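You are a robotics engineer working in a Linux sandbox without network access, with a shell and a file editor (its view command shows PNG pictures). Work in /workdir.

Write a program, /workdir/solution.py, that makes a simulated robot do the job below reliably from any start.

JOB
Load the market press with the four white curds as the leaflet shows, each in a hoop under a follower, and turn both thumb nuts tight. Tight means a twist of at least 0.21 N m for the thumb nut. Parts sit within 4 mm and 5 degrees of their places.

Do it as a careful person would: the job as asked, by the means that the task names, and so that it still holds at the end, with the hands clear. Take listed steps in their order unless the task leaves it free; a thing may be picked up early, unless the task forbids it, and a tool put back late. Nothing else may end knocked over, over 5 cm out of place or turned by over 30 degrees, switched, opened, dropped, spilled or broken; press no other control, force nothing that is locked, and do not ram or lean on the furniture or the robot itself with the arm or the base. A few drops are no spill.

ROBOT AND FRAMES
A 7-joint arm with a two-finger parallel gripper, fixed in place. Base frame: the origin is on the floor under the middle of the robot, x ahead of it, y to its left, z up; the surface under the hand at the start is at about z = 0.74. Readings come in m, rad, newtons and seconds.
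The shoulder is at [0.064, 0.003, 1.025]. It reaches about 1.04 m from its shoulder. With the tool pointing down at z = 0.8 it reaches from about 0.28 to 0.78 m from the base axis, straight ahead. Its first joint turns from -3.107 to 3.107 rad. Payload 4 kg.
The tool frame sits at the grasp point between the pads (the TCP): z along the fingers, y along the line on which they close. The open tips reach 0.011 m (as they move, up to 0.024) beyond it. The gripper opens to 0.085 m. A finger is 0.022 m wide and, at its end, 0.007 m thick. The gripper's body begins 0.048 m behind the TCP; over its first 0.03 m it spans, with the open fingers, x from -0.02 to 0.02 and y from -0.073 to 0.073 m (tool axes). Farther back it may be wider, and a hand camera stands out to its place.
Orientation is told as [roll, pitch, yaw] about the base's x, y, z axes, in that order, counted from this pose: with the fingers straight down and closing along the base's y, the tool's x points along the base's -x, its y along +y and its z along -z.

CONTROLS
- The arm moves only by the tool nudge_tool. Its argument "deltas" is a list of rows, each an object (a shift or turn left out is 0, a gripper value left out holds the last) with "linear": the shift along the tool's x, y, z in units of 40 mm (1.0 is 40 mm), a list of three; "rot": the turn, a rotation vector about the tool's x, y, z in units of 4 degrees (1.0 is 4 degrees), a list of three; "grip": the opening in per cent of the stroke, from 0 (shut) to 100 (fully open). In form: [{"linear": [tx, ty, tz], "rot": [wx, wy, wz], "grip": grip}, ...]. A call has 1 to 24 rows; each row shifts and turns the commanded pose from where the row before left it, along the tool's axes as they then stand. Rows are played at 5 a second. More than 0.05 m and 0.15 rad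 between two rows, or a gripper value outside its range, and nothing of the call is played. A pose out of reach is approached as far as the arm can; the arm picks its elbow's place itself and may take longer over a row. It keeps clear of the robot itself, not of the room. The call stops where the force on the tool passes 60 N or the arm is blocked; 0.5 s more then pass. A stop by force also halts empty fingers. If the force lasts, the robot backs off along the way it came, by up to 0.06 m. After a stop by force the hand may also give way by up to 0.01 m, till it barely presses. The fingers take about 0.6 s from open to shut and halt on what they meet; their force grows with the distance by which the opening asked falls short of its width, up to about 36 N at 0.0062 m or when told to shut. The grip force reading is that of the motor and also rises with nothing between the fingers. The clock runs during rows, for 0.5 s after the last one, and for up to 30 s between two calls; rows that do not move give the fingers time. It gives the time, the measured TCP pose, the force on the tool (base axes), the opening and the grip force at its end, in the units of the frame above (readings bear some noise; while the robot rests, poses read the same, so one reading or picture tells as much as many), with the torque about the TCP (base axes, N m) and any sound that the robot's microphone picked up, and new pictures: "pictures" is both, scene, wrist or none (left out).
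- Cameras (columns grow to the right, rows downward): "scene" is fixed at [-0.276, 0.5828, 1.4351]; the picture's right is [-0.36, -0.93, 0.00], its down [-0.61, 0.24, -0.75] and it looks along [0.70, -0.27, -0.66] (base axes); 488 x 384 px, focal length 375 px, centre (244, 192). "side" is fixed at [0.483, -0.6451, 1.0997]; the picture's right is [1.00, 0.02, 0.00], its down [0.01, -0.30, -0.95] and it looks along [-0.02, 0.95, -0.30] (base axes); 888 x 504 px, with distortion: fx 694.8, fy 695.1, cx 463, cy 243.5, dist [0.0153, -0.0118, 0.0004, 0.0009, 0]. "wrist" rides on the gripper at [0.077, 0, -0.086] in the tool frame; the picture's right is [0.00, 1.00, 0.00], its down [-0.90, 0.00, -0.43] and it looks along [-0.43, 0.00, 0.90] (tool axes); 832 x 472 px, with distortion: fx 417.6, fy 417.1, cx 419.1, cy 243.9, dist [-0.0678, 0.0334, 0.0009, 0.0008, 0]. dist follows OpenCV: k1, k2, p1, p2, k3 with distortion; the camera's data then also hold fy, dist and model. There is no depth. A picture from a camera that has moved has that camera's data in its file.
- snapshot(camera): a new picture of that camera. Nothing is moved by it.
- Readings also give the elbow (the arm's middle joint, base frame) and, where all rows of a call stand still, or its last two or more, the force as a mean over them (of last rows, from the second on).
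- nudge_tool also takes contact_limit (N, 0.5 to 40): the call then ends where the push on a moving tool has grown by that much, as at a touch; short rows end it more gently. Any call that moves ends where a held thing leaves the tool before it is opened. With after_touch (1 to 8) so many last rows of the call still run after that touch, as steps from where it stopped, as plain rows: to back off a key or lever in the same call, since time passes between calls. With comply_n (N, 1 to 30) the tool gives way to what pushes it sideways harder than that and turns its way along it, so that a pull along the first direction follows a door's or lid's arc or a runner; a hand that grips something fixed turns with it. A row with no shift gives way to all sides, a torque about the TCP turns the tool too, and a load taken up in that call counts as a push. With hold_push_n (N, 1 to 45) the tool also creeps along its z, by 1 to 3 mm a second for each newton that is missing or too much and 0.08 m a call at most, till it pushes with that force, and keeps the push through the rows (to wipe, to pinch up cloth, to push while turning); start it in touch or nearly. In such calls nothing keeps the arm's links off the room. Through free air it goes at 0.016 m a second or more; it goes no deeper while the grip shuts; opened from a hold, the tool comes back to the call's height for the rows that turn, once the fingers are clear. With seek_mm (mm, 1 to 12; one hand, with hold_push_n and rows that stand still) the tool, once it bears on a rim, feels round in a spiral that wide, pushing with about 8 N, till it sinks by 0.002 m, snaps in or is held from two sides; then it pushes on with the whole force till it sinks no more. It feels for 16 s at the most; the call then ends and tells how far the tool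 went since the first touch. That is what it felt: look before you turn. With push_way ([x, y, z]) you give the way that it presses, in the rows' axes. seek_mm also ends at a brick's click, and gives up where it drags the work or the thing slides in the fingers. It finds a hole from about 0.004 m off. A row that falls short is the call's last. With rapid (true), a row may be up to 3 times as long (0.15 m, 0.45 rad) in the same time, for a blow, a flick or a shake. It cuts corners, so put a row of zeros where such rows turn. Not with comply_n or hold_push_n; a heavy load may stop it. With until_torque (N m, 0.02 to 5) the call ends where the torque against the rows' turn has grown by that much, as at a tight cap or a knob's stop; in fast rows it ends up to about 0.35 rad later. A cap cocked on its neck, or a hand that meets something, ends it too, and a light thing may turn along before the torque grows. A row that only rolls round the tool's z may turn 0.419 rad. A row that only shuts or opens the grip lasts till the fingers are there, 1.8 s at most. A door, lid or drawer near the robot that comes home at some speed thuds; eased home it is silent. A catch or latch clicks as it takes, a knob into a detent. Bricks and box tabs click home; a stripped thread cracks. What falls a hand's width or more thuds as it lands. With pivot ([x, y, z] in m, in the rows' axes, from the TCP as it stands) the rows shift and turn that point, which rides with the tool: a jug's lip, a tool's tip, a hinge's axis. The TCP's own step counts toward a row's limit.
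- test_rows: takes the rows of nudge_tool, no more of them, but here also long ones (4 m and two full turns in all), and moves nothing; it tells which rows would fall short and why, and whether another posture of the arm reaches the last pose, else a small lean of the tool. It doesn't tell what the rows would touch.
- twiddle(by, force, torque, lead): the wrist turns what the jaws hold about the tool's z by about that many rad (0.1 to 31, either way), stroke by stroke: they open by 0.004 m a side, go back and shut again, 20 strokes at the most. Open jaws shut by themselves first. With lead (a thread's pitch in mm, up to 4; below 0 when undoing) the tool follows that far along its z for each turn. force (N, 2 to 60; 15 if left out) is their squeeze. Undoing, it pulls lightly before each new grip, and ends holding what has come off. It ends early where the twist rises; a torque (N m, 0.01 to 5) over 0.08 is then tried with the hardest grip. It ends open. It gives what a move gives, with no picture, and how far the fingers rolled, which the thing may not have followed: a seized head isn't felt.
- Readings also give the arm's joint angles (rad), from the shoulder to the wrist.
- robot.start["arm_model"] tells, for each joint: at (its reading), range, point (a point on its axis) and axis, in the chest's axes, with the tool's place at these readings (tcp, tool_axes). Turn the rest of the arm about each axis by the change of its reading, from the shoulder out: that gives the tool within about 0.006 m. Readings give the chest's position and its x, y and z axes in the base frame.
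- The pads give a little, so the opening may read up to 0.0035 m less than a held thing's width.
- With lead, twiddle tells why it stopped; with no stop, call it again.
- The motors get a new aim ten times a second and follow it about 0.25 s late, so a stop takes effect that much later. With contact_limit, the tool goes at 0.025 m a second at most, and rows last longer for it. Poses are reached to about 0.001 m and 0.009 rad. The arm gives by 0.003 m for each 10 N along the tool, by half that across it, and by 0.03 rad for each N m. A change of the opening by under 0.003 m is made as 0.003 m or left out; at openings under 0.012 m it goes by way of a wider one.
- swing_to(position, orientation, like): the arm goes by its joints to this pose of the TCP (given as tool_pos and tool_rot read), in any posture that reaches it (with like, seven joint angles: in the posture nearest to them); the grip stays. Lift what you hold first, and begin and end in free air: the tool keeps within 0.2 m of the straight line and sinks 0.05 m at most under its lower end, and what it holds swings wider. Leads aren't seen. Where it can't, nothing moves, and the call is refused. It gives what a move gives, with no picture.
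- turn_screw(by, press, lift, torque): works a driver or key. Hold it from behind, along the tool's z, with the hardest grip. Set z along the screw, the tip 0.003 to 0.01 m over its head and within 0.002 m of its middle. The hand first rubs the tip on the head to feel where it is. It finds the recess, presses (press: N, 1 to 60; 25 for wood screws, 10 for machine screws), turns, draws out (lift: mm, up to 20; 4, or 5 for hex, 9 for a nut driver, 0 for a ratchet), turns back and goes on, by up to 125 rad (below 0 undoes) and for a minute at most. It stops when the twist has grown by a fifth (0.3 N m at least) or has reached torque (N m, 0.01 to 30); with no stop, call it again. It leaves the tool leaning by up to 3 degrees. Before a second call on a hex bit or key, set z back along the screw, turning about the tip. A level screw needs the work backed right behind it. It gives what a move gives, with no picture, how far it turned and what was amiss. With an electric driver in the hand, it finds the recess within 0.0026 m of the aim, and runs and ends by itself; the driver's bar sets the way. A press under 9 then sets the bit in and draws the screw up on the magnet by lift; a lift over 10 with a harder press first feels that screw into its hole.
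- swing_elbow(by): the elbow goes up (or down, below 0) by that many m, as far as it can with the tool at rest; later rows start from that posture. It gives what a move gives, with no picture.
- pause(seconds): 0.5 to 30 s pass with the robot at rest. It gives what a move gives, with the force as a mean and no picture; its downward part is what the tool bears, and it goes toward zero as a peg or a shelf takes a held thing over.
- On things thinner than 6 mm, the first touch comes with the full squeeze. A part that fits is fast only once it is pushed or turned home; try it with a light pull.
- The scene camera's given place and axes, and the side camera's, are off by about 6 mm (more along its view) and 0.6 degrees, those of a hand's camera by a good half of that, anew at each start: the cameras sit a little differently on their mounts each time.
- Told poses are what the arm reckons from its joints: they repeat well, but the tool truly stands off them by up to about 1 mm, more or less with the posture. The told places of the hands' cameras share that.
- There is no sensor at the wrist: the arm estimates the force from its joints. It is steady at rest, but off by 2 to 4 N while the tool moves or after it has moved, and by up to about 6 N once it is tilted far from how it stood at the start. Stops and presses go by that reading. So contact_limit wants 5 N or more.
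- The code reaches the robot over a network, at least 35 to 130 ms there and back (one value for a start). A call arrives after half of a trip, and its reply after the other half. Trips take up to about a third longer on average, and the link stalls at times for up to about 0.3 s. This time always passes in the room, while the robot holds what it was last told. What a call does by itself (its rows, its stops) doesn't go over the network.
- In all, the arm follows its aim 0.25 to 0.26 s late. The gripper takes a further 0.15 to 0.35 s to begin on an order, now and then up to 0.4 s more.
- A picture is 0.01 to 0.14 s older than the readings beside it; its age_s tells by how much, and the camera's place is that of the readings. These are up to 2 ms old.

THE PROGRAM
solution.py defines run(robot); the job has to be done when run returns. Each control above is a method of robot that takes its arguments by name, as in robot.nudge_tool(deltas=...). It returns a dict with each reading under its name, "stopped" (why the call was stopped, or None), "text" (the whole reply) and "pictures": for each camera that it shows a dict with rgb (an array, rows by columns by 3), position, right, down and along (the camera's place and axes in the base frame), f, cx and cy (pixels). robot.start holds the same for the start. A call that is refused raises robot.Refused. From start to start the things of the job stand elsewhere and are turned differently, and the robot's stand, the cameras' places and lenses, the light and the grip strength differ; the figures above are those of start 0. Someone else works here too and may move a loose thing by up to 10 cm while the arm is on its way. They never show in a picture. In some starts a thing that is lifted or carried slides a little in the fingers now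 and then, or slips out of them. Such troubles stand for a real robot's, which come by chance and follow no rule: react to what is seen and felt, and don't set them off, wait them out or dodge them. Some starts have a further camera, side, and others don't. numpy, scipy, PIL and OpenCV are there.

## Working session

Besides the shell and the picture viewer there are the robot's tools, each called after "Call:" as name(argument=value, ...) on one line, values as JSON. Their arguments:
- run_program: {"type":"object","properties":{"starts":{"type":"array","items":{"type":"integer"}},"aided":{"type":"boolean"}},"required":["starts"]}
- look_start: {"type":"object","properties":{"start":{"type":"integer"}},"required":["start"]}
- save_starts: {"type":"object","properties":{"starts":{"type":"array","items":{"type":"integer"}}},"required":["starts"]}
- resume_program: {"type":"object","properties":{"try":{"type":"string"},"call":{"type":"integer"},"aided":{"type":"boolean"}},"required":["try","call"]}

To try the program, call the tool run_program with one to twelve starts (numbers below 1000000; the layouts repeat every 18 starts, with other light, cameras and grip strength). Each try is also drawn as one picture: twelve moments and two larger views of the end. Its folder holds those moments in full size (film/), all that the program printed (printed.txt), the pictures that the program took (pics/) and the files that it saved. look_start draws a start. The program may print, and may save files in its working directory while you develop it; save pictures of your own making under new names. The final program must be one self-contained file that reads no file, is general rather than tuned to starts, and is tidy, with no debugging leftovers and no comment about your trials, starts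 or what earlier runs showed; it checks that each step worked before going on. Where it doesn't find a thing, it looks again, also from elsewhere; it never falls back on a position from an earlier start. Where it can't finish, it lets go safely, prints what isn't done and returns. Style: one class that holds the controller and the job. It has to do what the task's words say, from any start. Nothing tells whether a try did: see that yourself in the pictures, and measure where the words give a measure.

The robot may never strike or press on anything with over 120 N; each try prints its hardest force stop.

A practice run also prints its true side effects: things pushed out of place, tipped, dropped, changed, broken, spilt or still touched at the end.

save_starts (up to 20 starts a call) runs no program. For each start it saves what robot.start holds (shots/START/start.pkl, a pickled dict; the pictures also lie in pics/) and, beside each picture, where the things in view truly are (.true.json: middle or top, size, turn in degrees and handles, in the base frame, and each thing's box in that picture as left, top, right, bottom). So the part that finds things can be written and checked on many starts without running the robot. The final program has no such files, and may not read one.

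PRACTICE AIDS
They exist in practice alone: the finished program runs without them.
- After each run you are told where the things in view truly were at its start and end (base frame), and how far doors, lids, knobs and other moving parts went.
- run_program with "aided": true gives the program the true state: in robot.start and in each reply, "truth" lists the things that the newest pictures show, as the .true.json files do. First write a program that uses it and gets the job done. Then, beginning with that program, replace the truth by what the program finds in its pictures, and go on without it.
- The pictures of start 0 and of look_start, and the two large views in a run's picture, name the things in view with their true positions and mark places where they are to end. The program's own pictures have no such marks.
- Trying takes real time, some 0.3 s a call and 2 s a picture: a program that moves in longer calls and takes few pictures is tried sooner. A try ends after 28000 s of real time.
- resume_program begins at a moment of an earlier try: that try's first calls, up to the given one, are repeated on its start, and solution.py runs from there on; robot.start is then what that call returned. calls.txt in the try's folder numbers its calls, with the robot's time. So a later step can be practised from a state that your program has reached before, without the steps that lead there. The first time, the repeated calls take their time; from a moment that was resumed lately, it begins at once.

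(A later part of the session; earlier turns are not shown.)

```bash
cd /workdir; ls; wc -l src/*; cp -r src src_026; cat src/00_head* src/10_geom* src/20_view*
```

```text
base.py
build.py
build_keep.py
cal0.py
chk.py
cl.py
cl2.py
crop.py
dev.py
e_curd.py
e_grip.py
e_hunt.py
e_hunt2.py
e_mix.py
e_nut.py
e_nut2.py
e_nut3.py
e_rep.py
ed.py
gather.py
hs.py
hs2.py
hunt.npy
lg.py
lv.py
meas.py
mem.log
pics
runs
sh2.py
shots
show.py
sl.py
sl2.py
solution.py
src
src_bak_0700
src_bak_0850
src_bak_1100
start0
t_a.py
t_ang.py
t_ba.py
t_ba2.py
t_bare.py
t_c2.py
t_cal.py
t_cr.py
t_cu.py
t_cu2.py
t_dent.py
t_dz.py
t_dz2.py
t_fit.py
t_fl.py
t_fs.py
t_gd.py
t_gd2.py
t_geom.py
t_id.py
t_ih.py
t_job.py
t_nut.py
t_pl.py
t_plan.py
t_q.py
t_re.py
t_rod.py
t_scan.py
t_st.py
t_st2.py
t_st3.py
t_sy.py
t_tr.py
t_v.py
tg.py
truth.py
tv.py
v
vis.py
zc.py
zp.py
   23 src/00_head.py
  127 src/10_geom.py
  171 src/20_view.py
  173 src/30_shapes.py
  319 src/40_fit.py
  165 src/50_plan.py
  630 src/60_job.py
 1608 total
"""Loads the market press as its leaflet shows and tightens both thumb nuts.

All lengths are in metres and all angles in radians. A pose is a pair (position, rotation matrix).
"""
import contextlib
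import itertools
from types import SimpleNamespace as Record

import cv2
import numpy as np
from scipy.optimize import least_squares
from scipy.spatial.transform import Rotation

UP = np.array([0.0, 0.0, 1.0])
TOOL_DOWN = np.diag([-1.0, 1.0, -1.0])
STROKE = 0.085
CAMERA_PLACE, CAMERA_PITCH = np.array([0.0768, 0.0, -0.087]), np.radians(25.5)
SAFE_HEIGHT = 1.04
VANTAGES = (0.0, 0.48, -0.3), (0.3, 0.42, -0.1), (-0.3, 0.52, -0.45)
NUT_HOLD, NUT_OPEN = 0.018, 0.044
SWEEP = 4.0
FIRM = 25.0


# ---------------------------------------------------------------- geometry

def spin(vector):
    """Rotation matrix of a rotation vector."""
    return cv2.Rodrigues(np.asarray(vector, float))[0]


def spin_of(matrix):
    """Rotation vector of a rotation matrix."""
    return Rotation.from_matrix(matrix).as_rotvec()


def unit(vectors):
    return vectors / np.maximum(np.linalg.norm(vectors, axis=-1, keepdims=True), 1e-12)


def wrap(angle):
    return (angle + np.pi) % (2 * np.pi) - np.pi


def turn_between(a, b):
    """Rotation vector of the shortest turn from direction a to direction b."""
    axis = np.cross(a, b)
    return unit(axis) * np.arctan2(np.linalg.norm(axis), np.dot(a, b))


def tilt_of(rot):
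    return np.arccos(np.clip(rot[2, 2], -1, 1))


def yaw_of(rot):
    return np.arctan2(rot[1, 0], rot[0, 0])


def apart(a, b):
    """The distance and the angle between two poses."""
    return np.linalg.norm(a[0] - b[0]), np.linalg.norm(spin_of(a[1] @ b[1].T))


def compose(a, b):
    return a[0] + a[1] @ b[0], a[1] @ b[1]


def invert(pose):
    return -pose[1].T @ pose[0], pose[1].T


def shifted(pose, by):
    return pose[0] + by, pose[1]


def carry(pose, points):
    """Points of the pose's own frame in the outer frame."""
    return points @ pose[1].T + pose[0]


def straight(start, end, step=0.04, turn=0.13):
    """Evenly spaced poses that lead from start to end."""
    vector = spin_of(end[1] @ start[1].T)
    count = int(max(np.linalg.norm(end[0] - start[0]) / step, np.linalg.norm(vector) / turn)) + 1
    return [(start[0] + share * (end[0] - start[0]), spin(share * vector) @ start[1])
            for share in np.arange(1, count + 1) / count]


# ---------------------------------------------------------------- the arm

def measure_arm(start):
    """Shoulder, link lengths and joint ranges from the robot's own model."""
    model = start["arm_model"]
    points = np.array(model["point"])
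    shoulder = np.r_[points[0, :2], points[1, 2]]
    return Record(shoulder=shoulder + start["chest position"], range=np.array(model["range"]),
                  upper=np.linalg.norm(points[3] - shoulder), fore=np.linalg.norm(points[5] - points[3]),
                  hand=np.linalg.norm(model["tcp"] - points[5]))


def posture(arm, pose):
    """Joint angles with the elbow up, or None if the pose is beyond the arm's length."""
    wrist = pose[0] - arm.hand * pose[1][:, 2] - arm.shoulder
    span = np.linalg.norm(wrist)
    if not abs(arm.upper - arm.fore) < span < arm.upper + arm.fore:
        return None
    heading = np.arctan2(wrist[1], wrist[0])
    elbow = np.arccos((span ** 2 - arm.upper ** 2 - arm.fore ** 2) / (2 * arm.upper * arm.fore))
    lift = np.arccos(wrist[2] / span) - np.arctan2(arm.fore * np.sin(elbow), arm.upper + arm.fore * np.cos(elbow))
    rest = spin([0, -lift - elbow, 0]) @ spin(-heading * UP) @ pose[1]
    twist = np.arctan2(rest[1, 2], rest[0, 2])
    bend = np.arccos(np.clip(rest[2, 2], -1, 1))
    roll = np.arctan2(rest[2, 1], -rest[2, 0])
    return np.array([heading, lift, 0.0, elbow, -twist, bend, wrap(np.pi - roll)])


def leeway(arm, pose):
    """How far the joints stay from their ends and from awkward postures; below 0 the pose is unfit."""
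    q = posture(arm, pose)
    if q is None:
        return -1.0
    return min(max(q[3] - 0.3, (q[3] - 0.14) / 5), arm.range[3, 1] - 0.03 - q[3], 1.3 - abs(q[4]), q[5] - 0.1,
               arm.range[5, 1] - 0.08 - q[5], (arm.range[6, 1] - 0.3 - abs(q[6])) / 2)


def to_polar(arm, pose):
    """Heading, radius, height, the hand's yaw against the heading, and its lean in the heading's axes."""
    x, y = (pose[0] - arm.shoulder)[:2]
    heading = np.arctan2(y, x)
    local = spin(-heading * UP) @ pose[1]
    lean = turn_between(-UP, local[:, 2])
    level = spin(-lean) @ local
    return np.array([heading, np.hypot(x, y), pose[0][2], yaw_of(level), *lean[:2]])


def from_polar(arm, polar):
    heading, radius, height, yaw, lean_x, lean_y = polar
    about = spin(heading * UP)
    place = np.r_[arm.shoulder[:2], height] + radius * about[:, 0]
    return place, about @ spin([lean_x, lean_y, 0]) @ spin((yaw + np.pi) * UP) @ TOOL_DOWN


def arc(arm, start, end):
    """Poses from start to end round the robot, with the last joint kept off its ends."""
    a, b = to_polar(arm, start), to_polar(arm, end)
    length = np.hypot(max(a[1], b[1]) * (b[0] - a[0]), np.linalg.norm(b[1:3] - a[1:3]))
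    angle = np.hypot(b[0] - a[0] + b[3] - a[3], np.linalg.norm(b[4:] - a[4:])) + 0.5 * abs(b[0] - a[0])
    count = int(max(length / 0.04, angle / 0.13)) + 1
    return [from_polar(arm, a + (b - a) * share) for share in np.arange(1, count + 1) / count]


# ---------------------------------------------------------------- the hand

def fingertip(gap):
    """How far the fingertips reach beyond the tool point at this opening."""
    return np.sqrt(0.05715 ** 2 - (gap / 2 - 0.0053) ** 2) - 0.0324


def hand_boxes(gap):
    """The hand as boxes (lowest corner, highest corner) in the tool frame; the first six are the fingers."""
    tip, half = fingertip(gap), gap / 2
    finger = [(0.011, half + 0.008, tip - 0.012, tip), (0.011, half + 0.015, tip - 0.04, tip - 0.007),
              (0.018, half + 0.028, tip - 0.065, tip - 0.033)]
    boxes = [[(-x, half, back), (x, y, front)] for x, y, back, front in finger]
    boxes += [[(-x, -y, back), (x, -half, front)] for x, y, back, front in finger]
    boxes += [[(-0.020, -0.073, -0.090), (0.020, 0.073, -0.048)],
              [(-0.040, -0.022, -0.300), (0.040, 0.022, -0.085)],
              [(-0.031, -0.038, -0.300), (0.031, 0.038, -0.085)],
              [(0.030, -0.014, -0.125), (0.100, 0.014, -0.078)],
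              [(0.030, -0.048, -0.165), (0.083, 0.048, -0.130)],
              [(-0.054, -0.015, -0.122), (-0.030, 0.015, -0.072)]]
    return np.array(boxes)


def corners(box):
    return np.array(list(itertools.product(*np.transpose(box))))


# ---------------------------------------------------------------- pictures

def make_view(picture, gap, camera):
    """A hand-camera picture with its lens, its pose, the tool's pose, and the pixels that the fingers leave free."""
    axes = np.array([picture["right"], picture["down"], picture["along"]]).T
    told = np.array(picture["position"], float), Rotation.from_matrix(axes).as_matrix()
    mount = CAMERA_PLACE, spin([0, -CAMERA_PITCH, 0]) @ spin(np.pi / 2 * UP)
    view = Record(told=told, pose=compose(told, camera.correction), tool=compose(told, invert(mount)),
                  rgb=np.asarray(picture["rgb"], np.uint8), maps={}, table=camera.table,
                  focal=np.array([picture["f"], picture.get("fy", picture["f"])]),
                  centre=np.array([picture["cx"], picture["cy"]]),
                  dist=np.array(picture.get("dist", np.zeros(5)), float))
    view.smooth = cv2.GaussianBlur(view.rgb.astype(np.float32), (0, 0), 0.8)
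    hidden = np.zeros(view.rgb.shape[:2], np.uint8)
    for box in hand_boxes(gap)[:6]:
        cv2.fillConvexPoly(hidden, outline(view, carry(view.tool, corners(box))), 1)
    hidden = cv2.dilate(hidden, np.ones((camera.margin, camera.margin), np.uint8))
    hidden[:2] = hidden[-2:] = hidden[:, :2] = hidden[:, -2:] = 1
    view.free, view.cover = (1 - hidden).astype(np.float32), np.zeros(hidden.shape, np.float32)
    return view


def covered(view, things):
    """The view with, for each pixel, the height of the highest of these things that shows there."""
    cover = np.zeros_like(view.cover)
    pieces = [carry(thing.pose, piece) for thing in things for piece in thing.shape.pieces]
    for piece in sorted(pieces, key=lambda piece: piece[:, 2].max()):
        if ((piece - view.pose[0]) @ view.pose[1][:, 2]).min() > 0.02:
            cv2.fillConvexPoly(cover, outline(view, piece), float(piece[:, 2].max()))
    return Record(**{**vars(view), "cover": cv2.dilate(cover, np.ones((5, 5), np.uint8))})


def outline(view, points):
    return cv2.convexHull(project(view, points).astype(np.int32))


def project(view, points):
    """Pixels of points."""
    local = (points - view.pose[0]) @ view.pose[1]
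    depth = np.maximum(local[..., 2], 0.005)
    x, y = local[..., 0] / depth, local[..., 1] / depth
    square = x * x + y * y
    k1, k2, p1, p2, k3 = view.dist
    gain = 1 + square * (k1 + square * (k2 + square * k3))
    bent = np.stack([x * gain + 2 * p1 * x * y + p2 * (square + 2 * x * x),
                     y * gain + 2 * p2 * x * y + p1 * (square + 2 * y * y)], axis=-1)
    return np.clip(bent * view.focal + view.centre, -9000, 9000)


def sight_lines(view, pixels):
    """Directions of pixels in the camera's axes, at depth 1."""
    matrix = np.array([[view.focal[0], 0, view.centre[0]], [0, view.focal[1], view.centre[1]], [0, 0, 1]])
    flat = cv2.undistortPoints(np.asarray(pixels, float).reshape(-1, 1, 2), matrix, view.dist)[:, 0]
    return np.c_[flat, np.ones(len(flat))]


def sample(image, pixels):
    """The image at a rows x columns x 2 array of pixels; 0 outside it."""
    return cv2.remap(image, pixels.astype(np.float32), None, cv2.INTER_LINEAR)


def table_colour(views):
    """The median colour of the wooden table top, by which light and colour cast are judged."""
    pixels = np.concatenate([view.smooth[::4, ::4].reshape(-1, 3) for view in views]) + 1
    warm, yellow = np.log(pixels[:, 0] / pixels[:, 1]), np.log(pixels[:, 1] / pixels[:, 2])
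    wood = pixels[(warm > 0.1) & (warm < 0.45) & (yellow > warm + 0.02) & (yellow < 0.6) & (pixels[:, 1] > 60)]
    return np.median(wood, axis=0)


def likeness(view, colour, pixels):
    """How much the pixels look like this colour, from 0 to 1."""
    if not view.maps:
        def above(values, edge, soft=0.04):
            return np.clip(0.5 + (values - edge) / (2 * soft), 0, 1)

        level = np.log((cv2.GaussianBlur(view.smooth, (0, 0), 0.8) + 4) / (view.table + 4).astype(np.float32))
        light = level[..., 1]
        warm, yellow = level[..., 0] - light + 0.26, light - level[..., 2] + 0.36
        clipped = above(view.smooth[..., 0], 248, 5)
        glare = above(view.smooth[..., 1], 244, 5)
        grey = above(-warm, -0.13) * above(warm, -0.12) * above(light, -0.95, 0.15) * above(yellow, -0.15)
        maps = {
            "wood": above(yellow, 0.3) * above(warm, 0.08) * above(-warm, -0.45) * above(light, -0.45, 0.1),
            "board": above(-yellow, -0.27) * above(warm, 0.1),
            "white": grey * above(0.25 * warm - yellow, 0.08 * clipped - 0.24),
            "red": above(warm - 0.6 * yellow, 0.215, 0.035) * above(warm - yellow, 0.12) * above(-light, -0.1, 0.1),
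            "green": above(-warm, 0.13) * above(yellow, 0.02),
            "brass": np.maximum(above(yellow - warm, 0.3, 0.08) * above(yellow, 0.45, 0.08) * above(warm, -0.08), glare)}
        view.maps.update({name: (255 * share).astype(np.uint8) for name, share in maps.items()})
    return sample(view.maps[colour], pixels) / np.float32(255)


def shared_features(views):
    """Features that show in two views: the views' numbers and the two lines of sight."""
    sift, found = cv2.SIFT_create(2000, contrastThreshold=0.012), []
    for view in views:
        keys, looks = sift.detectAndCompute(cv2.cvtColor(view.rgb, cv2.COLOR_RGB2GRAY),
                                            cv2.erode(view.free.astype(np.uint8), np.ones((11, 11), np.uint8)))
        found.append((unit(sight_lines(view, np.array([key.pt for key in keys]) - 0.25)), looks))
    pairs = [(i, j, found[i][0][best.queryIdx], found[j][0][best.trainIdx])
             for i, j in itertools.combinations(range(len(views)), 2)
             for best, second in cv2.BFMatcher().knnMatch(found[i][1], found[j][1], k=2)
             if best.distance < 0.8 * second.distance]
    return map(np.array, zip(*pairs))


def camera_correction(views):
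    """How the camera truly sits against its told pose.

    The lines of sight to a shared feature have to meet, and those to the wood grain have to meet
    on the table. Each view may also be off a little by itself.
    """
    first, second, lines_a, lines_b = shared_features(views)
    places, axes = (np.array([view.told[k] for view in views]) for k in (0, 1))

    def meeting(change):
        own = change[6:].reshape(-1, 6)
        origin = places + axes @ change[:3] + own[:, :3]
        turned = Rotation.from_rotvec(own[:, 3:]).as_matrix() @ axes @ spin(change[3:6])
        a, b = np.einsum("nij,nj->ni", turned[first], lines_a), np.einsum("nij,nj->ni", turned[second], lines_b)
        base, normal = origin[second] - origin[first], np.cross(a, b)
        across_a, across_b, sine = np.cross(base, a), np.cross(base, b), np.linalg.norm(normal, axis=1) + 1e-9
        miss = (normal * base).sum(axis=1) / np.hypot(*np.linalg.norm([across_a, across_b], axis=2))
        drop = (across_b * normal).sum(axis=1) / sine ** 2 * a[:, 2]
        return miss * views[0].focal[0], origin[first, 2] + drop, sine * views[0].focal[0] / (np.abs(drop) + 0.01) / 1.4

    def misses(change):
        miss, height, gain = meeting(change)
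        return np.r_[miss[kept], ((height - TABLE) * gain)[on_table], 0.6 * change / spread]

    change = np.zeros(6 + 6 * len(views))
    for pixels, search, freedom in ((5.0, None, 0.1), (1.5, None, 0.1), (0.8, 0.016, 0.3), (0.6, 0.003, 1), (0.3, 0.0, 1)):
        spread = freedom * np.r_[[0.01] * 3, [0.05] * 3, ([0.0004] * 3 + [0.001] * 3) * len(views)]
        miss, height, _ = meeting(change)
        kept = (np.abs(miss) < 4 * pixels) & (np.abs(height - TABLE - 0.1) < 0.2)
        on_table = np.zeros(len(kept), bool)
        if search is not None:
            levels = TABLE + np.linspace(-search, search, 33)[:, None]
            crowd, below = ((np.abs(height[kept] - levels + step) < 0.003).sum(axis=1) for step in (0, BOARD - TABLE))
            on_table = kept & (np.abs(height - levels[np.argmax(crowd - 2 * below)]) < 0.003)
        change = least_squares(misses, change, loss="soft_l1" if search else "cauchy", f_scale=pixels,
                               x_scale=spread, max_nfev=10).x
    return change[:3], spin(change[3:6])
```

```bash
cd /workdir; cat src/30_shapes* src/40_fit*
```

```text
# ---------------------------------------------------------------- the things of the job

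def ring(radius, height, count=36, x=0.0):
    angles = (np.arange(count) + 0.5) * 2 * np.pi / count
    return np.c_[x + radius * np.cos(angles), radius * np.sin(angles), np.full(count, height)]


def block(x, y, z):
    return corners([(-x, -y, -z), (x, y, z)])


def barrel(radius, height, end_radius, bevel):
    return np.concatenate([ring(r, side * z) for r, z in ((radius, height - bevel), (end_radius, height))
                           for side in (-1, 1)])


def lattice(half, step):
    """Points on the top and the bottom of a block."""
    spans = [np.linspace(-h, h, int(2 * h / step) + 2) for h in half[:2]]
    return np.array(list(itertools.product(*spans, (-half[2], half[2]))))


def marks(points, darker, face):
    """Edges inside a thing's outline: points, the way to the darker side, and the face that must be seen."""
    points = np.array(points, float)
    return np.stack([points, np.broadcast_to(darker, points.shape), np.broadcast_to(face, points.shape)], axis=1)


def rim_marks(radius, height, count=36):
    """A top edge above a darker wall."""
    return marks(ring(radius, height, count), ring(1, 0, count), unit(ring(1, 0.02, count)))


def face_marks(radius, height, count=36, x=0.0):
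    """A round face inside a darker bevel."""
    return marks(ring(radius, height, count, x), ring(1, 0, count), UP)


def hole_marks(radius, height, count=16, x=0.0):
    return marks(ring(radius, height, count, x), -ring(1, 0, count), UP)


def beam_marks(width, height):
    """The holes of a plank or bar, and its long top edges above their darker sides."""
    return [hole_marks(0.0055, height, x=side * ROD) for side in (-1, 1)] + [
        marks([(x, side * width, height) for x in np.linspace(-0.11, 0.11, 24)], (0, side, 0), (0, side, 0))
        for side in (-1, 1)]


def groove_marks(height):
    """The grooves of a plank's two drain discs."""
    found = []
    for middle, k, side in itertools.product((-SEAT, SEAT), range(-3, 4), (-1, 1)):
        y = 0.00555 * k
        half = np.sqrt(0.0212 ** 2 - y ** 2)
        found.append(marks([(middle + x * half, y + side * 0.00065, height) for x in (-0.6, 0.6)], (0, -side, 0), UP))
        found.append(marks([(middle + side * half, y, height)], (-side, 0, 0), UP))
    return found


def both_ends(found):
    return found + [mark * (1, -1, -1) for mark in found]


def make_part(name, colour, body, edges, depths, squeeze, offsets=None):
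    """A part: a convex body round its middle, the edges that show inside its outline, and how to hold it.

    The fingertips go down its sides by one of the depths and shut by squeeze further than its width.
    Long parts are held at one of the offsets from their middle.
    """
    half = np.full(3, np.linalg.norm(body[:, :2], axis=1).max())
    if offsets:
        half = body.max(axis=0)
        skin = lattice(half, 0.008)
    else:
        half[2] = body[:, 2].max()
        skin = np.concatenate([ring(half[0], z, 20) for z in np.linspace(-half[2], half[2], 5)]
                              + [ring(0.008, half[2], 3)])
    return Record(name=name, colour=colour, pieces=[body], marks=np.concatenate(edges), half=half, skin=skin,
                  is_round=not offsets, depths=depths, squeeze=squeeze, offsets=offsets or (0.0,))


def top_of(part, edges):
    """A part that is known by these edges on its top alone, not by its outline."""
    return Record(**{**vars(part), "pieces": [], "colour": None, "marks": np.concatenate(edges)})


def make_stand():
    """The tray and its two rods; the origin is on the table."""
    rods = [np.r_[ring(0.004, 0.1, 16, x), ring(0.004, ROD_TOP - 0.001, 16, x), ring(0.003, ROD_TOP, 16, x)]
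            for x in (-ROD, ROD)]
    sides = [(x, side * 0.059, 0.011) for x in np.linspace(-0.11, 0.11, 16) for side in (-1, 1)]
    ends = [(side * 0.134, y, 0.011) for y in np.linspace(-0.04, 0.04, 8) for side in (-1, 1)]
    edges = [marks(sides, np.sign(sides) * (0, 1, 0), UP), marks(ends, np.sign(ends) * (1, 0, 0), UP)]
    edges += [face_marks(0.003, ROD_TOP, 16, x) for x in (-ROD, ROD)]
    tray = lattice((0.14, 0.065, 0.02), 0.008)
    skin = [tray[(tray[:, 2] > 0) & (np.abs(tray[:, :2]) > (0.13, 0.055)).any(axis=1)]]
    skin += [ring(0.0045, z, 6, x) for x in (-ROD, ROD) for z in np.linspace(0.01, ROD_TOP, 22)]
    return Record(name="stand", colour=None, pieces=rods, marks=np.concatenate(edges), skin=np.concatenate(skin),
                  half=np.array([0.14, 0.065, ROD_TOP]), is_round=False)


def make_leaflet():
    """The leaflet as an obstacle; the origin is under its lower edge, and it leans back along y."""
    sheet = lattice((0.225, 0.155, 0.012), 0.015) + (0, 0.15, 0)
    return Record(name="leaflet", skin=sheet @ spin([np.radians(61), 0, 0]).T, half=np.array([0.21, 0.15, 0.13]),
                  is_round=False)


TABLE, BOARD = 0.740, 0.750
ROD, SEAT, ROD_TOP, TRAY_FLOOR = 0.098, 0.042, 0.220, 0.009
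DISC, HUB, LEAD_IN, PITCH = 0.006, 0.0045, 0.0075, 0.00125
PLANK = make_part("plank", None, block(0.115, 0.028, 0.007), beam_marks(0.028, 0.007) + groove_marks(0.007 + DISC),
                  (0.0115, 0.009, 0.006), 0.012, (0.023, 0.0, -0.03, 0.06, -0.06))
BAR = make_part("bar", "green", block(0.115, 0.014, 0.01), both_ends(beam_marks(0.014, 0.01)),
                (0.016, 0.012, 0.008), 0.012, (-0.027, 0.023, -0.06, 0.06))
HOOP = make_part("hoop", "white", barrel(0.028, 0.027, 0.028, 0.001),
                 both_ends([rim_marks(0.028, 0.027), hole_marks(0.025, 0.0258, 36)]), (0.026, 0.018), 0.004)
CURD = make_part("curd", "white", barrel(0.023, 0.019, 0.0204, 0.003), both_ends([rim_marks(0.0204, 0.019)]),
                 (0.02, 0.017, 0.013), 0.0027)
FOLLOWER = make_part("follower", "red", barrel(0.0235, 0.015, 0.0215, 0.002),
                     both_ends([rim_marks(0.0235, 0.013), face_marks(0.0215, 0.015)]), (0.015, 0.011), 0.012)
NUT = make_part("thumb nut", "brass", barrel(0.015, 0.0055, 0.015, 0.001),
                both_ends([rim_marks(0.015, 0.0055, 24), hole_marks(0.004, 0.0055)]), (0.011, 0.008, 0.005), 0.012)
NUT.skin = np.r_[NUT.skin, ring(0.007, -0.0055 - HUB, 8)]
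STAND, LEAFLET = make_stand(), make_leaflet()
PLANK_TOP = top_of(PLANK, [PLANK.marks] + [face_marks(0.022, 0.007 + DISC, 60, x) for x in (-SEAT, SEAT)])
CURD_TOP = top_of(CURD, [face_marks(0.0204, 0.019, 48)])
NUT_RIM = top_of(NUT, [face_marks(0.0147, 0.0055, 144)])


def as_held(shape, gap):
    """The part's shape between the fingers, where a curd is squashed along its y."""
    scale = np.array([1, min(gap / 0.046, 1) if shape is CURD else 1, 1])
    edges = shape.marks.copy()
    edges[:, 0] *= scale
    return Record(**{**vars(shape), "pieces": [shape.pieces[0] * scale], "marks": edges,
                     "colour": None if shape.is_round else shape.colour})


def twin(shape, pose, like):
    """Of the poses that look the same as this one, the one that is turned least from the rotation like."""
    axis = pose[1][:, 2] * (1 if pose[1][:, 2] @ like[:, 2] > 0 else -1)
    rot = spin(turn_between(like[:, 2], axis)) @ like
    if not shape.is_round:
        rot = spin(turn_between(rot[:, 0], pose[1][:, 0] * (1 if pose[1][:, 0] @ rot[:, 0] > 0 else -1))) @ rot
    return pose[0], rot


def leaflet_steps():
    """The parts in the leaflet's order.

    Each step tells where the part's middle goes in the stand's frame, which earlier step's part
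    guides it (None for the rods), and the height of the tip or rim that it has to find on its way down.
    """
    steps, floor = [], TRAY_FLOOR

    def add(shape, x, bottom, guide, mouth):
        steps.append(Record(shape=shape, place=np.array([x, 0, bottom + shape.half[2]]), guide=guide, mouth=mouth))
        return bottom + 2 * shape.half[2]

    for _ in range(2):
        plank = len(steps)
        face = add(PLANK, 0, floor, None, ROD_TOP)
        rim, _ = (add(HOOP, x, face, plank, face + DISC) for x in (-SEAT, SEAT))
        curds, _ = (add(CURD, x, face + DISC, plank + k, rim) for k, x in ((1, -SEAT), (2, SEAT)))
        floor, _ = (add(FOLLOWER, x, curds, plank + k, rim) for k, x in ((1, -SEAT), (2, SEAT)))
    add(BAR, 0, floor, None, ROD_TOP)
    for x in (-ROD, ROD):
        add(NUT, x, ROD_TOP - LEAD_IN + HUB, None, ROD_TOP)
    return steps

# ---------------------------------------------------------------- finding things

def contour(view, shape, pose):
    """Points on the thing's outline and inner edges, their pixels, and the edges' normals in the picture."""
    points, normals = [], []
    for piece in shape.pieces:
        local = (carry(pose, piece) - view.pose[0]) @ view.pose[1]
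        flat = local[:, :2] / np.maximum(local[:, 2:], 0.01)
        order = cv2.convexHull(flat.astype(np.float32), returnPoints=False)[:, 0]
        order = np.r_[order, order[0]]
        sides = np.diff(flat[order], axis=0)
        run = np.r_[0, np.cumsum(np.linalg.norm(sides, axis=1))]
        spots = np.linspace(0, run[-1], (60 if shape.is_round else 110) + 1)[:-1]
        side = np.searchsorted(run, spots, side="right") - 1
        share = ((spots - run[side]) / (run[side + 1] - run[side]))[:, None]
        points.append(carry(pose, piece[order[side]] * (1 - share) + piece[order[side + 1]] * share))
        normals.append(unit(sides[side][:, ::-1] * (1, -1)))
    outline_count = sum(map(len, points))
    inner, darker, face = carry(pose, shape.marks[:, 0]), *(shape.marks[:, k] @ pose[1].T for k in (1, 2))
    eye = unit(view.pose[0] - inner)
    seen = ((eye * face).sum(axis=1) > 0.08) & (eye @ pose[1][:, 2] * np.sign(shape.marks[:, 0, 2]) > 0.1)
    inner, darker = inner[seen], darker[seen]
    here = project(view, inner)
    along = project(view, inner + 1e-4 * np.cross(darker, pose[1][:, 2])) - here
    across = unit(along[:, ::-1] * (1, -1))
    down = project(view, inner + 1e-4 * (darker - pose[1][:, 2] * (shape.marks[seen, 2, 2:] ** 2 < 0.5)
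                                         * np.sign(shape.marks[seen, 0, 2:]))) - here
    points.append(inner)
    normals.append(across * np.sign((across * down).sum(axis=1))[:, None])
    points, normals = np.concatenate(points), np.concatenate(normals)
    marked = np.arange(len(points)) >= outline_count
    in_shade = (points[:, 2] < pose[0][2] + 0.008) & (shape is CURD)
    return Record(points=points, pixels=project(view, points), normals=normals, marked=marked,
                  coloured=~marked & ~in_shade)


def edge_profiles(view, shape, lines, reach):
    """Across each contour point: how strong an edge is at each pixel offset, by contrast and by colour."""
    offsets = np.arange(-reach - 2, reach + 3)
    pixels = lines.pixels[:, None] + lines.normals[:, None] * offsets[:, None]
    image = np.sqrt(sample(view.smooth, pixels) + 10)
    drop = (image[:, 1:-3] - image[:, 3:-1]) / np.sqrt(view.table[1] / 160)
    shaded = lines.marked[:, None] & (shape.name != "curd") & (shape is not NUT_RIM)
    contrast = np.where(shaded, np.maximum(drop.mean(axis=2), 0), np.sqrt((drop ** 2).mean(axis=2)))
    tint = likeness(view, shape.colour, pixels) if shape.colour else np.zeros(pixels.shape[:2])
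    step = np.maximum(tint[:, :-4] - tint[:, 4:], 0) * lines.coloured[:, None]
    free = (sample(view.free, pixels) > 0.99) & (sample(view.cover, pixels) < lines.points[:, 2:] + 0.003)
    free = free[:, :-4] & free[:, 4:]
    return contrast * free, step * free, free[:, reach]


def edge_offsets(view, shape, lines, reach):
    """For each contour point, how far off the best edge lies (pixels) and how much it counts."""
    contrast, step, free = edge_profiles(view, shape, lines, reach)
    offsets = np.arange(-reach, reach + 1)
    strength = contrast / (contrast + 1.0)
    if reach > 3 and shape.colour:
        strength = np.where(lines.coloured[:, None], 0.3 * strength + step, 0.7 * strength)
    best = np.argmax(strength * np.exp(-0.5 * (offsets / (1.0 * reach)) ** 2), axis=1)
    rows = np.arange(len(best))
    for _ in range(2):
        best = np.clip(best, 1, 2 * reach - 1)
        best = best + np.argmax([strength[rows, best + k] for k in (-1, 0, 1)], axis=0) - 1
    inside = (best > 0) & (best < 2 * reach)
    best = np.clip(best, 1, 2 * reach - 1)
    before, peak, after = ((contrast if reach <= 3 else strength)[rows, best + k] for k in (-1, 0, 1))
    fraction = np.clip(0.5 * (after - before) / np.maximum(2 * peak - before - after, 1e-6), -0.5, 0.5)
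    return offsets[best] + fraction, strength[rows, best] ** 2 * inside * free


def fit(views, shape, start, slack, reaches, axes=np.eye(3)):
    """The pose near start whose contour lies on the pictures' edges.

    slack tells how far the pose may be off: three shifts along the axes and three turns about them.
    Each round looks as many pixels to both sides as its entry in reaches.
    """
    pose, scaled = start, np.kron(np.eye(2), axes) / slack
    stiffness = scaled @ scaled.T
    for reach in reaches:
        slopes, misses, weights = [], [], []
        for view in views:
            lines = contour(view, shape, pose)
            miss, weight = edge_offsets(view, shape, lines, reach)
            moved = project(view, lines.points[:, None] + 1e-4 * np.eye(3)) - lines.pixels[:, None]
            slope = np.einsum("nij,nj->ni", moved, lines.normals) / 1e-4
            slopes.append(np.c_[slope, np.cross(lines.points - pose[0], slope)])
            misses.append(miss)
            weights.append(weight)
        slope, miss, weight = map(np.concatenate, (slopes, misses, weights))
        back = np.r_[start[0] - pose[0], spin_of(start[1] @ pose[1].T)]
        change, width = np.zeros(6), max(0.6, 0.3 * reach - 0.3)
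        for scale in (2.5, 1.5, 1.0, 1.0):
            trust = weight / (1 + ((miss - slope @ change) / (scale * width)) ** 2) ** 2 / (2 * width) ** 2
            change = np.linalg.solve((slope.T * trust) @ slope + stiffness, (slope.T * trust) @ miss + stiffness @ back)
        pose = pose[0] + change[:3], spin(change[3:]) @ pose[1]
    return pose


def support(views, shape, pose):
    """The share of the thing's visible contour that the pictures bear out, from 0 to 1."""
    good, count = 0.0, 0
    for view in views:
        lines = contour(view, shape, pose)
        contrast, step, free = edge_profiles(view, shape, lines, 3)
        near = contrast[:, 2:5].max(axis=1)
        sharp = np.clip(near / 0.7, 0, 1) * (near >= 0.9 * contrast.max(axis=1))
        if shape.colour:
            sharp = np.where(lines.coloured, 0.5 * sharp + 0.5 * np.clip(1.6 * step[:, 2:5].max(axis=1), 0, 1), sharp)
        good, count = good + sharp[free].sum(), count + free.sum()
    return good / max(count, 40)


def track(view, shape, grip, jolted=True):
    """The pose in the hand of a part that was last seen at grip, and its support.

    One view tells little of a small part's distance. So such a part is taken to have stayed or to have
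    slid straight up or down, unless it may have been jolted and another pose is clearly better.
    """
    last, across = compose(view.tool, grip), view.tool[1][:, 1]
    ahead = unit(np.cross(across, UP))
    axes, wide = np.c_[ahead, across, np.cross(ahead, across)], (30, 20, 12, 8, 5, 3, 3)
    tries = [(0.0, 0.0, 0.0, (5, 3, 3))]
    tries += [(0.04, down, 0.0, (8, 5, 3, 3)) for down in (0.003, 0.006, 0.009, 0.012, -0.003, -0.006)]
    tries += [(0.15, down, pitch, wide) for down in (0.0, 0.006) for pitch in (-0.25, 0, 0.25) if jolted]
    best = None
    for handicap, down, pitch, reaches in tries:
        if best and best.merit > 0.9 - handicap:
            break
        sure = shape.is_round and handicap < 0.1
        slack = (0.00005 if sure else 0.01, 0.001, 0.01, 0.02, 0.02 if sure else 0.3, 0.02)
        pose = fit([view], shape, (last[0] - down * UP, spin(pitch * across) @ last[1]), slack, reaches, axes)
        score = support([view], shape, pose)
        merit = score - handicap * (1 if shape.is_round else 0.3)
        if best is None or merit > best.merit:
            best = Record(merit=merit, score=score, grip=compose(invert(view.tool), pose))
    return best.grip, best.score


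def fit_stand(views, guess):
    """The stand's pose near the guess, and its support. Fits begin farther and farther off until one is good."""
    level, best = (np.r_[guess[0][:2], TABLE], spin(yaw_of(guess[1]) * UP)), None
    for turn, across, along in itertools.product((0, -0.06, 0.06), (0, -0.007, 0.007),
                                                 (0, -0.006, 0.006, -0.012, 0.012, -0.018, 0.018)):
        start = compose(level, (np.array([along, across, 0]), spin(turn * UP)))
        pose = fit(views, STAND, start, (0.01, 0.01, 0.0005, 0.0005, 0.0005, 0.1), (10, 8, 5, 3, 3))
        score = support(views, STAND, pose)
        if best is None or score > best[1]:
            best = pose, score
        if score > 0.7:
            break
    return best


def head_angle(view, pose):
    """The yaw of a corner of the twelve-sided head of a thumb nut near this pose."""
    pose = fit([view], NUT, pose, (0.003, 0.003, 0.0003, 0.003, 0.003, 0.01), (12, 8, 5, 3, 3))
    lines = contour(view, NUT_RIM, pose)
    miss, weight = edge_offsets(view, NUT_RIM, lines, 3)
    yaw = np.arctan2(*(lines.points - pose[0]).T[1::-1])
    waves = np.stack([np.ones_like(yaw), np.cos(yaw), np.sin(yaw), np.cos(12 * yaw), np.sin(12 * yaw)], axis=1)
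    share = np.linalg.lstsq(waves * weight[:, None], miss * weight, rcond=None)[0]
    return np.arctan2(share[4], share[3]) / 12


def visible_share(view, shape, pose):
    pixels = project(view, carry(pose, shape.skin[::3]))
    return sample(view.free, pixels[None]).mean()


def footprint(shape, angle, cell):
    """A filter that answers to the thing as it shows from above, turned by this angle."""
    size = int((shape.half[0] + 0.03) / cell)
    u, v = np.meshgrid(*[np.arange(-size, size + 1) * cell] * 2)
    x, y = u * np.cos(angle) + v * np.sin(angle), v * np.cos(angle) - u * np.sin(angle)
    radius = np.hypot(x, y) / shape.half[0]
    beyond = np.maximum(np.abs(x) - shape.half[0], np.abs(y) - shape.half[1])
    if shape.is_round:
        inner = np.abs(radius - 0.92) < 0.09 if shape is HOOP else np.abs(radius - 0.6) < 0.25
        outer = np.abs(radius - 1.4) < 0.15
    elif shape is LEAFLET:
        inner = (np.abs(x) < 0.205) & (np.abs(y - 0.012) < 0.008)
        outer = (np.abs(x) < 0.205) & (np.abs(y + 0.012) < 0.008) | (np.abs(np.abs(x) - 0.228) < 0.012) & (np.abs(y) < 0.012)
    else:
        inner, outer = np.abs(beyond + 0.009) < 0.006, np.abs(beyond - 0.011) < 0.006
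    return (inner / inner.sum() - outer / outer.sum()).astype(np.float32)


def level_grid(middle, radius, cell, height):
    steps = np.arange(-radius, radius, cell)
    return np.stack([*np.meshgrid(middle[0] + steps, middle[1] + steps), np.full((len(steps),) * 2, height)], axis=-1)


def colour_plan(views, colour, grid):
    """How much each point of a level grid shows this colour; steep looks count most."""
    total, weight = np.zeros(grid.shape[:2], np.float32), np.zeros(grid.shape[:2], np.float32)
    for view in views:
        pixels = project(view, grid)
        steep = sample(view.free, pixels) * unit(view.pose[0] - grid)[..., 2].astype(np.float32) ** 8
        total += steep * likeness(view, colour, pixels)
        weight += steep
    return total / (weight + 0.003)


def colour_hints(views, shape, colour, height, middle, radius, count):
    """The likeliest places and yaws of a thing whose colour shows at this height."""
    cell = 0.002 if shape.is_round else 0.003 if shape is BAR else 0.005
    grid = level_grid(middle, radius + shape.half[0] + 0.02, cell, height)
    plan = colour_plan(views, colour, grid)
    angles = [0.0] if shape.is_round else np.arange(0, 2 * np.pi if shape is LEAFLET else np.pi, np.pi / 36)
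    answers = np.array([cv2.filter2D(plan, -1, footprint(shape, angle, cell)) for angle in angles])
    best, found = answers.max(axis=0), []
    best[np.linalg.norm(grid[..., :2] - middle[:2], axis=-1) > radius] = 0
    while len(found) < count and best.max() > 0.35:
        row, column = np.unravel_index(np.argmax(best), best.shape)
        found.append((grid[row, column], angles[np.argmax(answers[:, row, column])]))
        cv2.circle(best, (int(column), int(row)), int(max(0.025, shape.half[1]) / cell), 0, -1)
    return found


def white_thing(views, shape):
    """The stand or the leaflet, found roughly by its white lower edge."""
    hints = colour_hints(views, shape, "white", TABLE + 0.007, np.array([0.45, 0.1]), 0.6, 1)
    if not hints:
        raise RuntimeError(f"the {shape.name} was not found")
    place, yaw = hints[0]
    return Record(shape=shape, pose=(np.r_[place[:2], TABLE], spin(yaw * UP)))


def plank_hints(views, middle, radius):
    """Places and yaws of pairs of dark holes in light wood that are as far apart as the rods."""
    grid = level_grid(middle, radius + ROD + 0.02, 0.002, BOARD + 0.012)
    collar, found = cv2.circle(np.zeros((11, 11), np.uint8), (5, 5), 5, 1), []
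    for view in views:
        light = np.log(sample(view.smooth[..., 0], project(view, grid)) + 4)
        around = cv2.erode(light, collar)
        depth = (around - light) * (around > np.log(0.6 * view.table[0]))
        holes = grid[(depth > 0.4) & (depth == cv2.dilate(depth, np.ones((9, 9), np.uint8)))]
        for a, b in itertools.combinations(holes, 2):
            place, misfit = (a + b) / 2, abs(np.linalg.norm(a - b) - 2 * ROD)
            between = sample(view.smooth[..., 0], project(view, np.linspace(a, b, 21)[None, 2:-2]))
            if misfit < 0.02 and np.linalg.norm((place - middle)[:2]) < radius and between.min() > 0.45 * view.table[0]:
                found.append((misfit, place, np.arctan2(b[1] - a[1], b[0] - a[0])))
    return [hint[1:] for hint in sorted(found, key=lambda hint: hint[0])[:12]]


def resting_poses(shape, place, yaw):
    """Ways in which a thing may rest near this place: upright, leaning on an edge, or on its side."""
    def rest(floor, lean, turn=np.eye(3)):
        rot = spin(lean) @ spin(yaw * UP) @ turn
        return np.r_[place[:2], floor - carry((0, rot), shape.skin)[:, 2].min()], rot

    poses = [rest(BOARD, 0 * UP), rest(TABLE, 0 * UP)]
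    if not shape.is_round:
        across = spin(yaw * UP)[:, 1]
        poses += [rest(TABLE, side * 0.3 * np.cross(across, UP)) for side in (-1, 1)]
        poses += [rest(TABLE, side * 0.1 * across) for side in (-1, 1)]
        return poses + [rest(BOARD - 0.005, 0 * UP, spin([np.pi / 2, 0, 0]))] * (shape is BAR)
    poses += [rest(TABLE, 0.4 * axis) for axis in ring(1, 0, 6)]
    poses += [rest(TABLE, 0.85 * axis) for axis in ring(1, 0, 8)] * (shape is NUT)
    return poses + [rest(BOARD - 0.005, np.pi / 2 * axis) for axis in ring(1, 0, 12)[:6]]


def best_views(views, shape, pose, count=3):
    """The views that show the thing whole, from near and from above."""
    def worth(view):
        way = view.pose[0] - pose[0]
        return visible_share(view, shape, pose) ** 2 * way[2] ** 2 / np.linalg.norm(way) ** 3

    return [view for view in sorted(views, key=worth, reverse=True)[:count] if visible_share(view, shape, pose) > 0.4]


def refine(views, shape, pose, reaches=(5, 3, 3), flat=False):
    """The thing fitted near this pose. One that stands flat has less freedom, and so needs less support."""
    slack = (0.01, 0.01, 0.0004, 0.003, 0.003, 0.2) if flat else (0.01, 0.01, 0.005, 0.3, 0.3, 0.2)
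    pose = fit(views, shape, pose, slack, reaches)
    lowest = carry(pose, shape.skin)[:, 2].min()
    afloat = max(abs(lowest - (TABLE + BOARD) / 2) - 0.008, 0)
    score = support(views, shape, pose) + 0.04 * flat - min(10 * afloat, 0.1)
    return Record(shape=shape, pose=pose, score=score, tried=[])


def identify(views, shape, place, yaw, guess=None):
    """The thing near this place, in the pose that the views bear out best."""
    starts, wide = resting_poses(shape, place, yaw), (10, 7, 5, 3)
    views = best_views(views, shape, starts[0])
    if not views:
        return Record(shape=shape, pose=starts[0], score=0.0, tried=[])
    flat = [refine(views, shape, start, (14,) + wide + (3,), flat=True) for start in starts[:2]]
    tries = [refine(views, shape, guess or starts[0], wide)]
    if max(thing.score for thing in flat + tries) < 0.9:
        tries += [refine(views, shape, start, wide) for start in starts[1:]]
    tries = [refine(views, shape, thing.pose) for thing in sorted(tries, key=lambda thing: -thing.score)[:3]]
    return max(flat + tries, key=lambda thing: thing.score)


def overlap(a, b):
    """Whether two findings claim the same room."""
    inside = np.abs(carry(compose(invert(a.pose), b.pose), 0.6 * b.shape.skin)) < 0.8 * a.shape.half
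    return np.linalg.norm(a.pose[0] - b.pose[0]) < 0.022 or inside.all(axis=1).mean() > 0.15


def scan(views, middle, radius):
    """All loose parts within radius of middle."""
    found = []
    for shape, height, count in ((PLANK, None, 2), (BAR, 0.768, 1), (HOOP, 0.8, 4), (CURD, 0.782, 4),
                                 (FOLLOWER, 0.776, 4), (NUT, 0.763, 2)):
        if shape is PLANK:
            hints = plank_hints(views, middle, radius)
        else:
            hints = colour_hints(views, shape, shape.colour, height, middle, radius, count + 3)
        for place, yaw in hints:
            if not any(np.linalg.norm((thing.pose[0] - place)[:2]) < 0.018 and thing.score > 0.8 for thing in found):
                found.append(identify(views, shape, place, yaw))
    things = []
    for thing in sorted(found, key=lambda thing: -thing.score):
        if thing.score > 0.55 and not any(overlap(other, thing) for other in things):
            things.append(thing)
    return things
```

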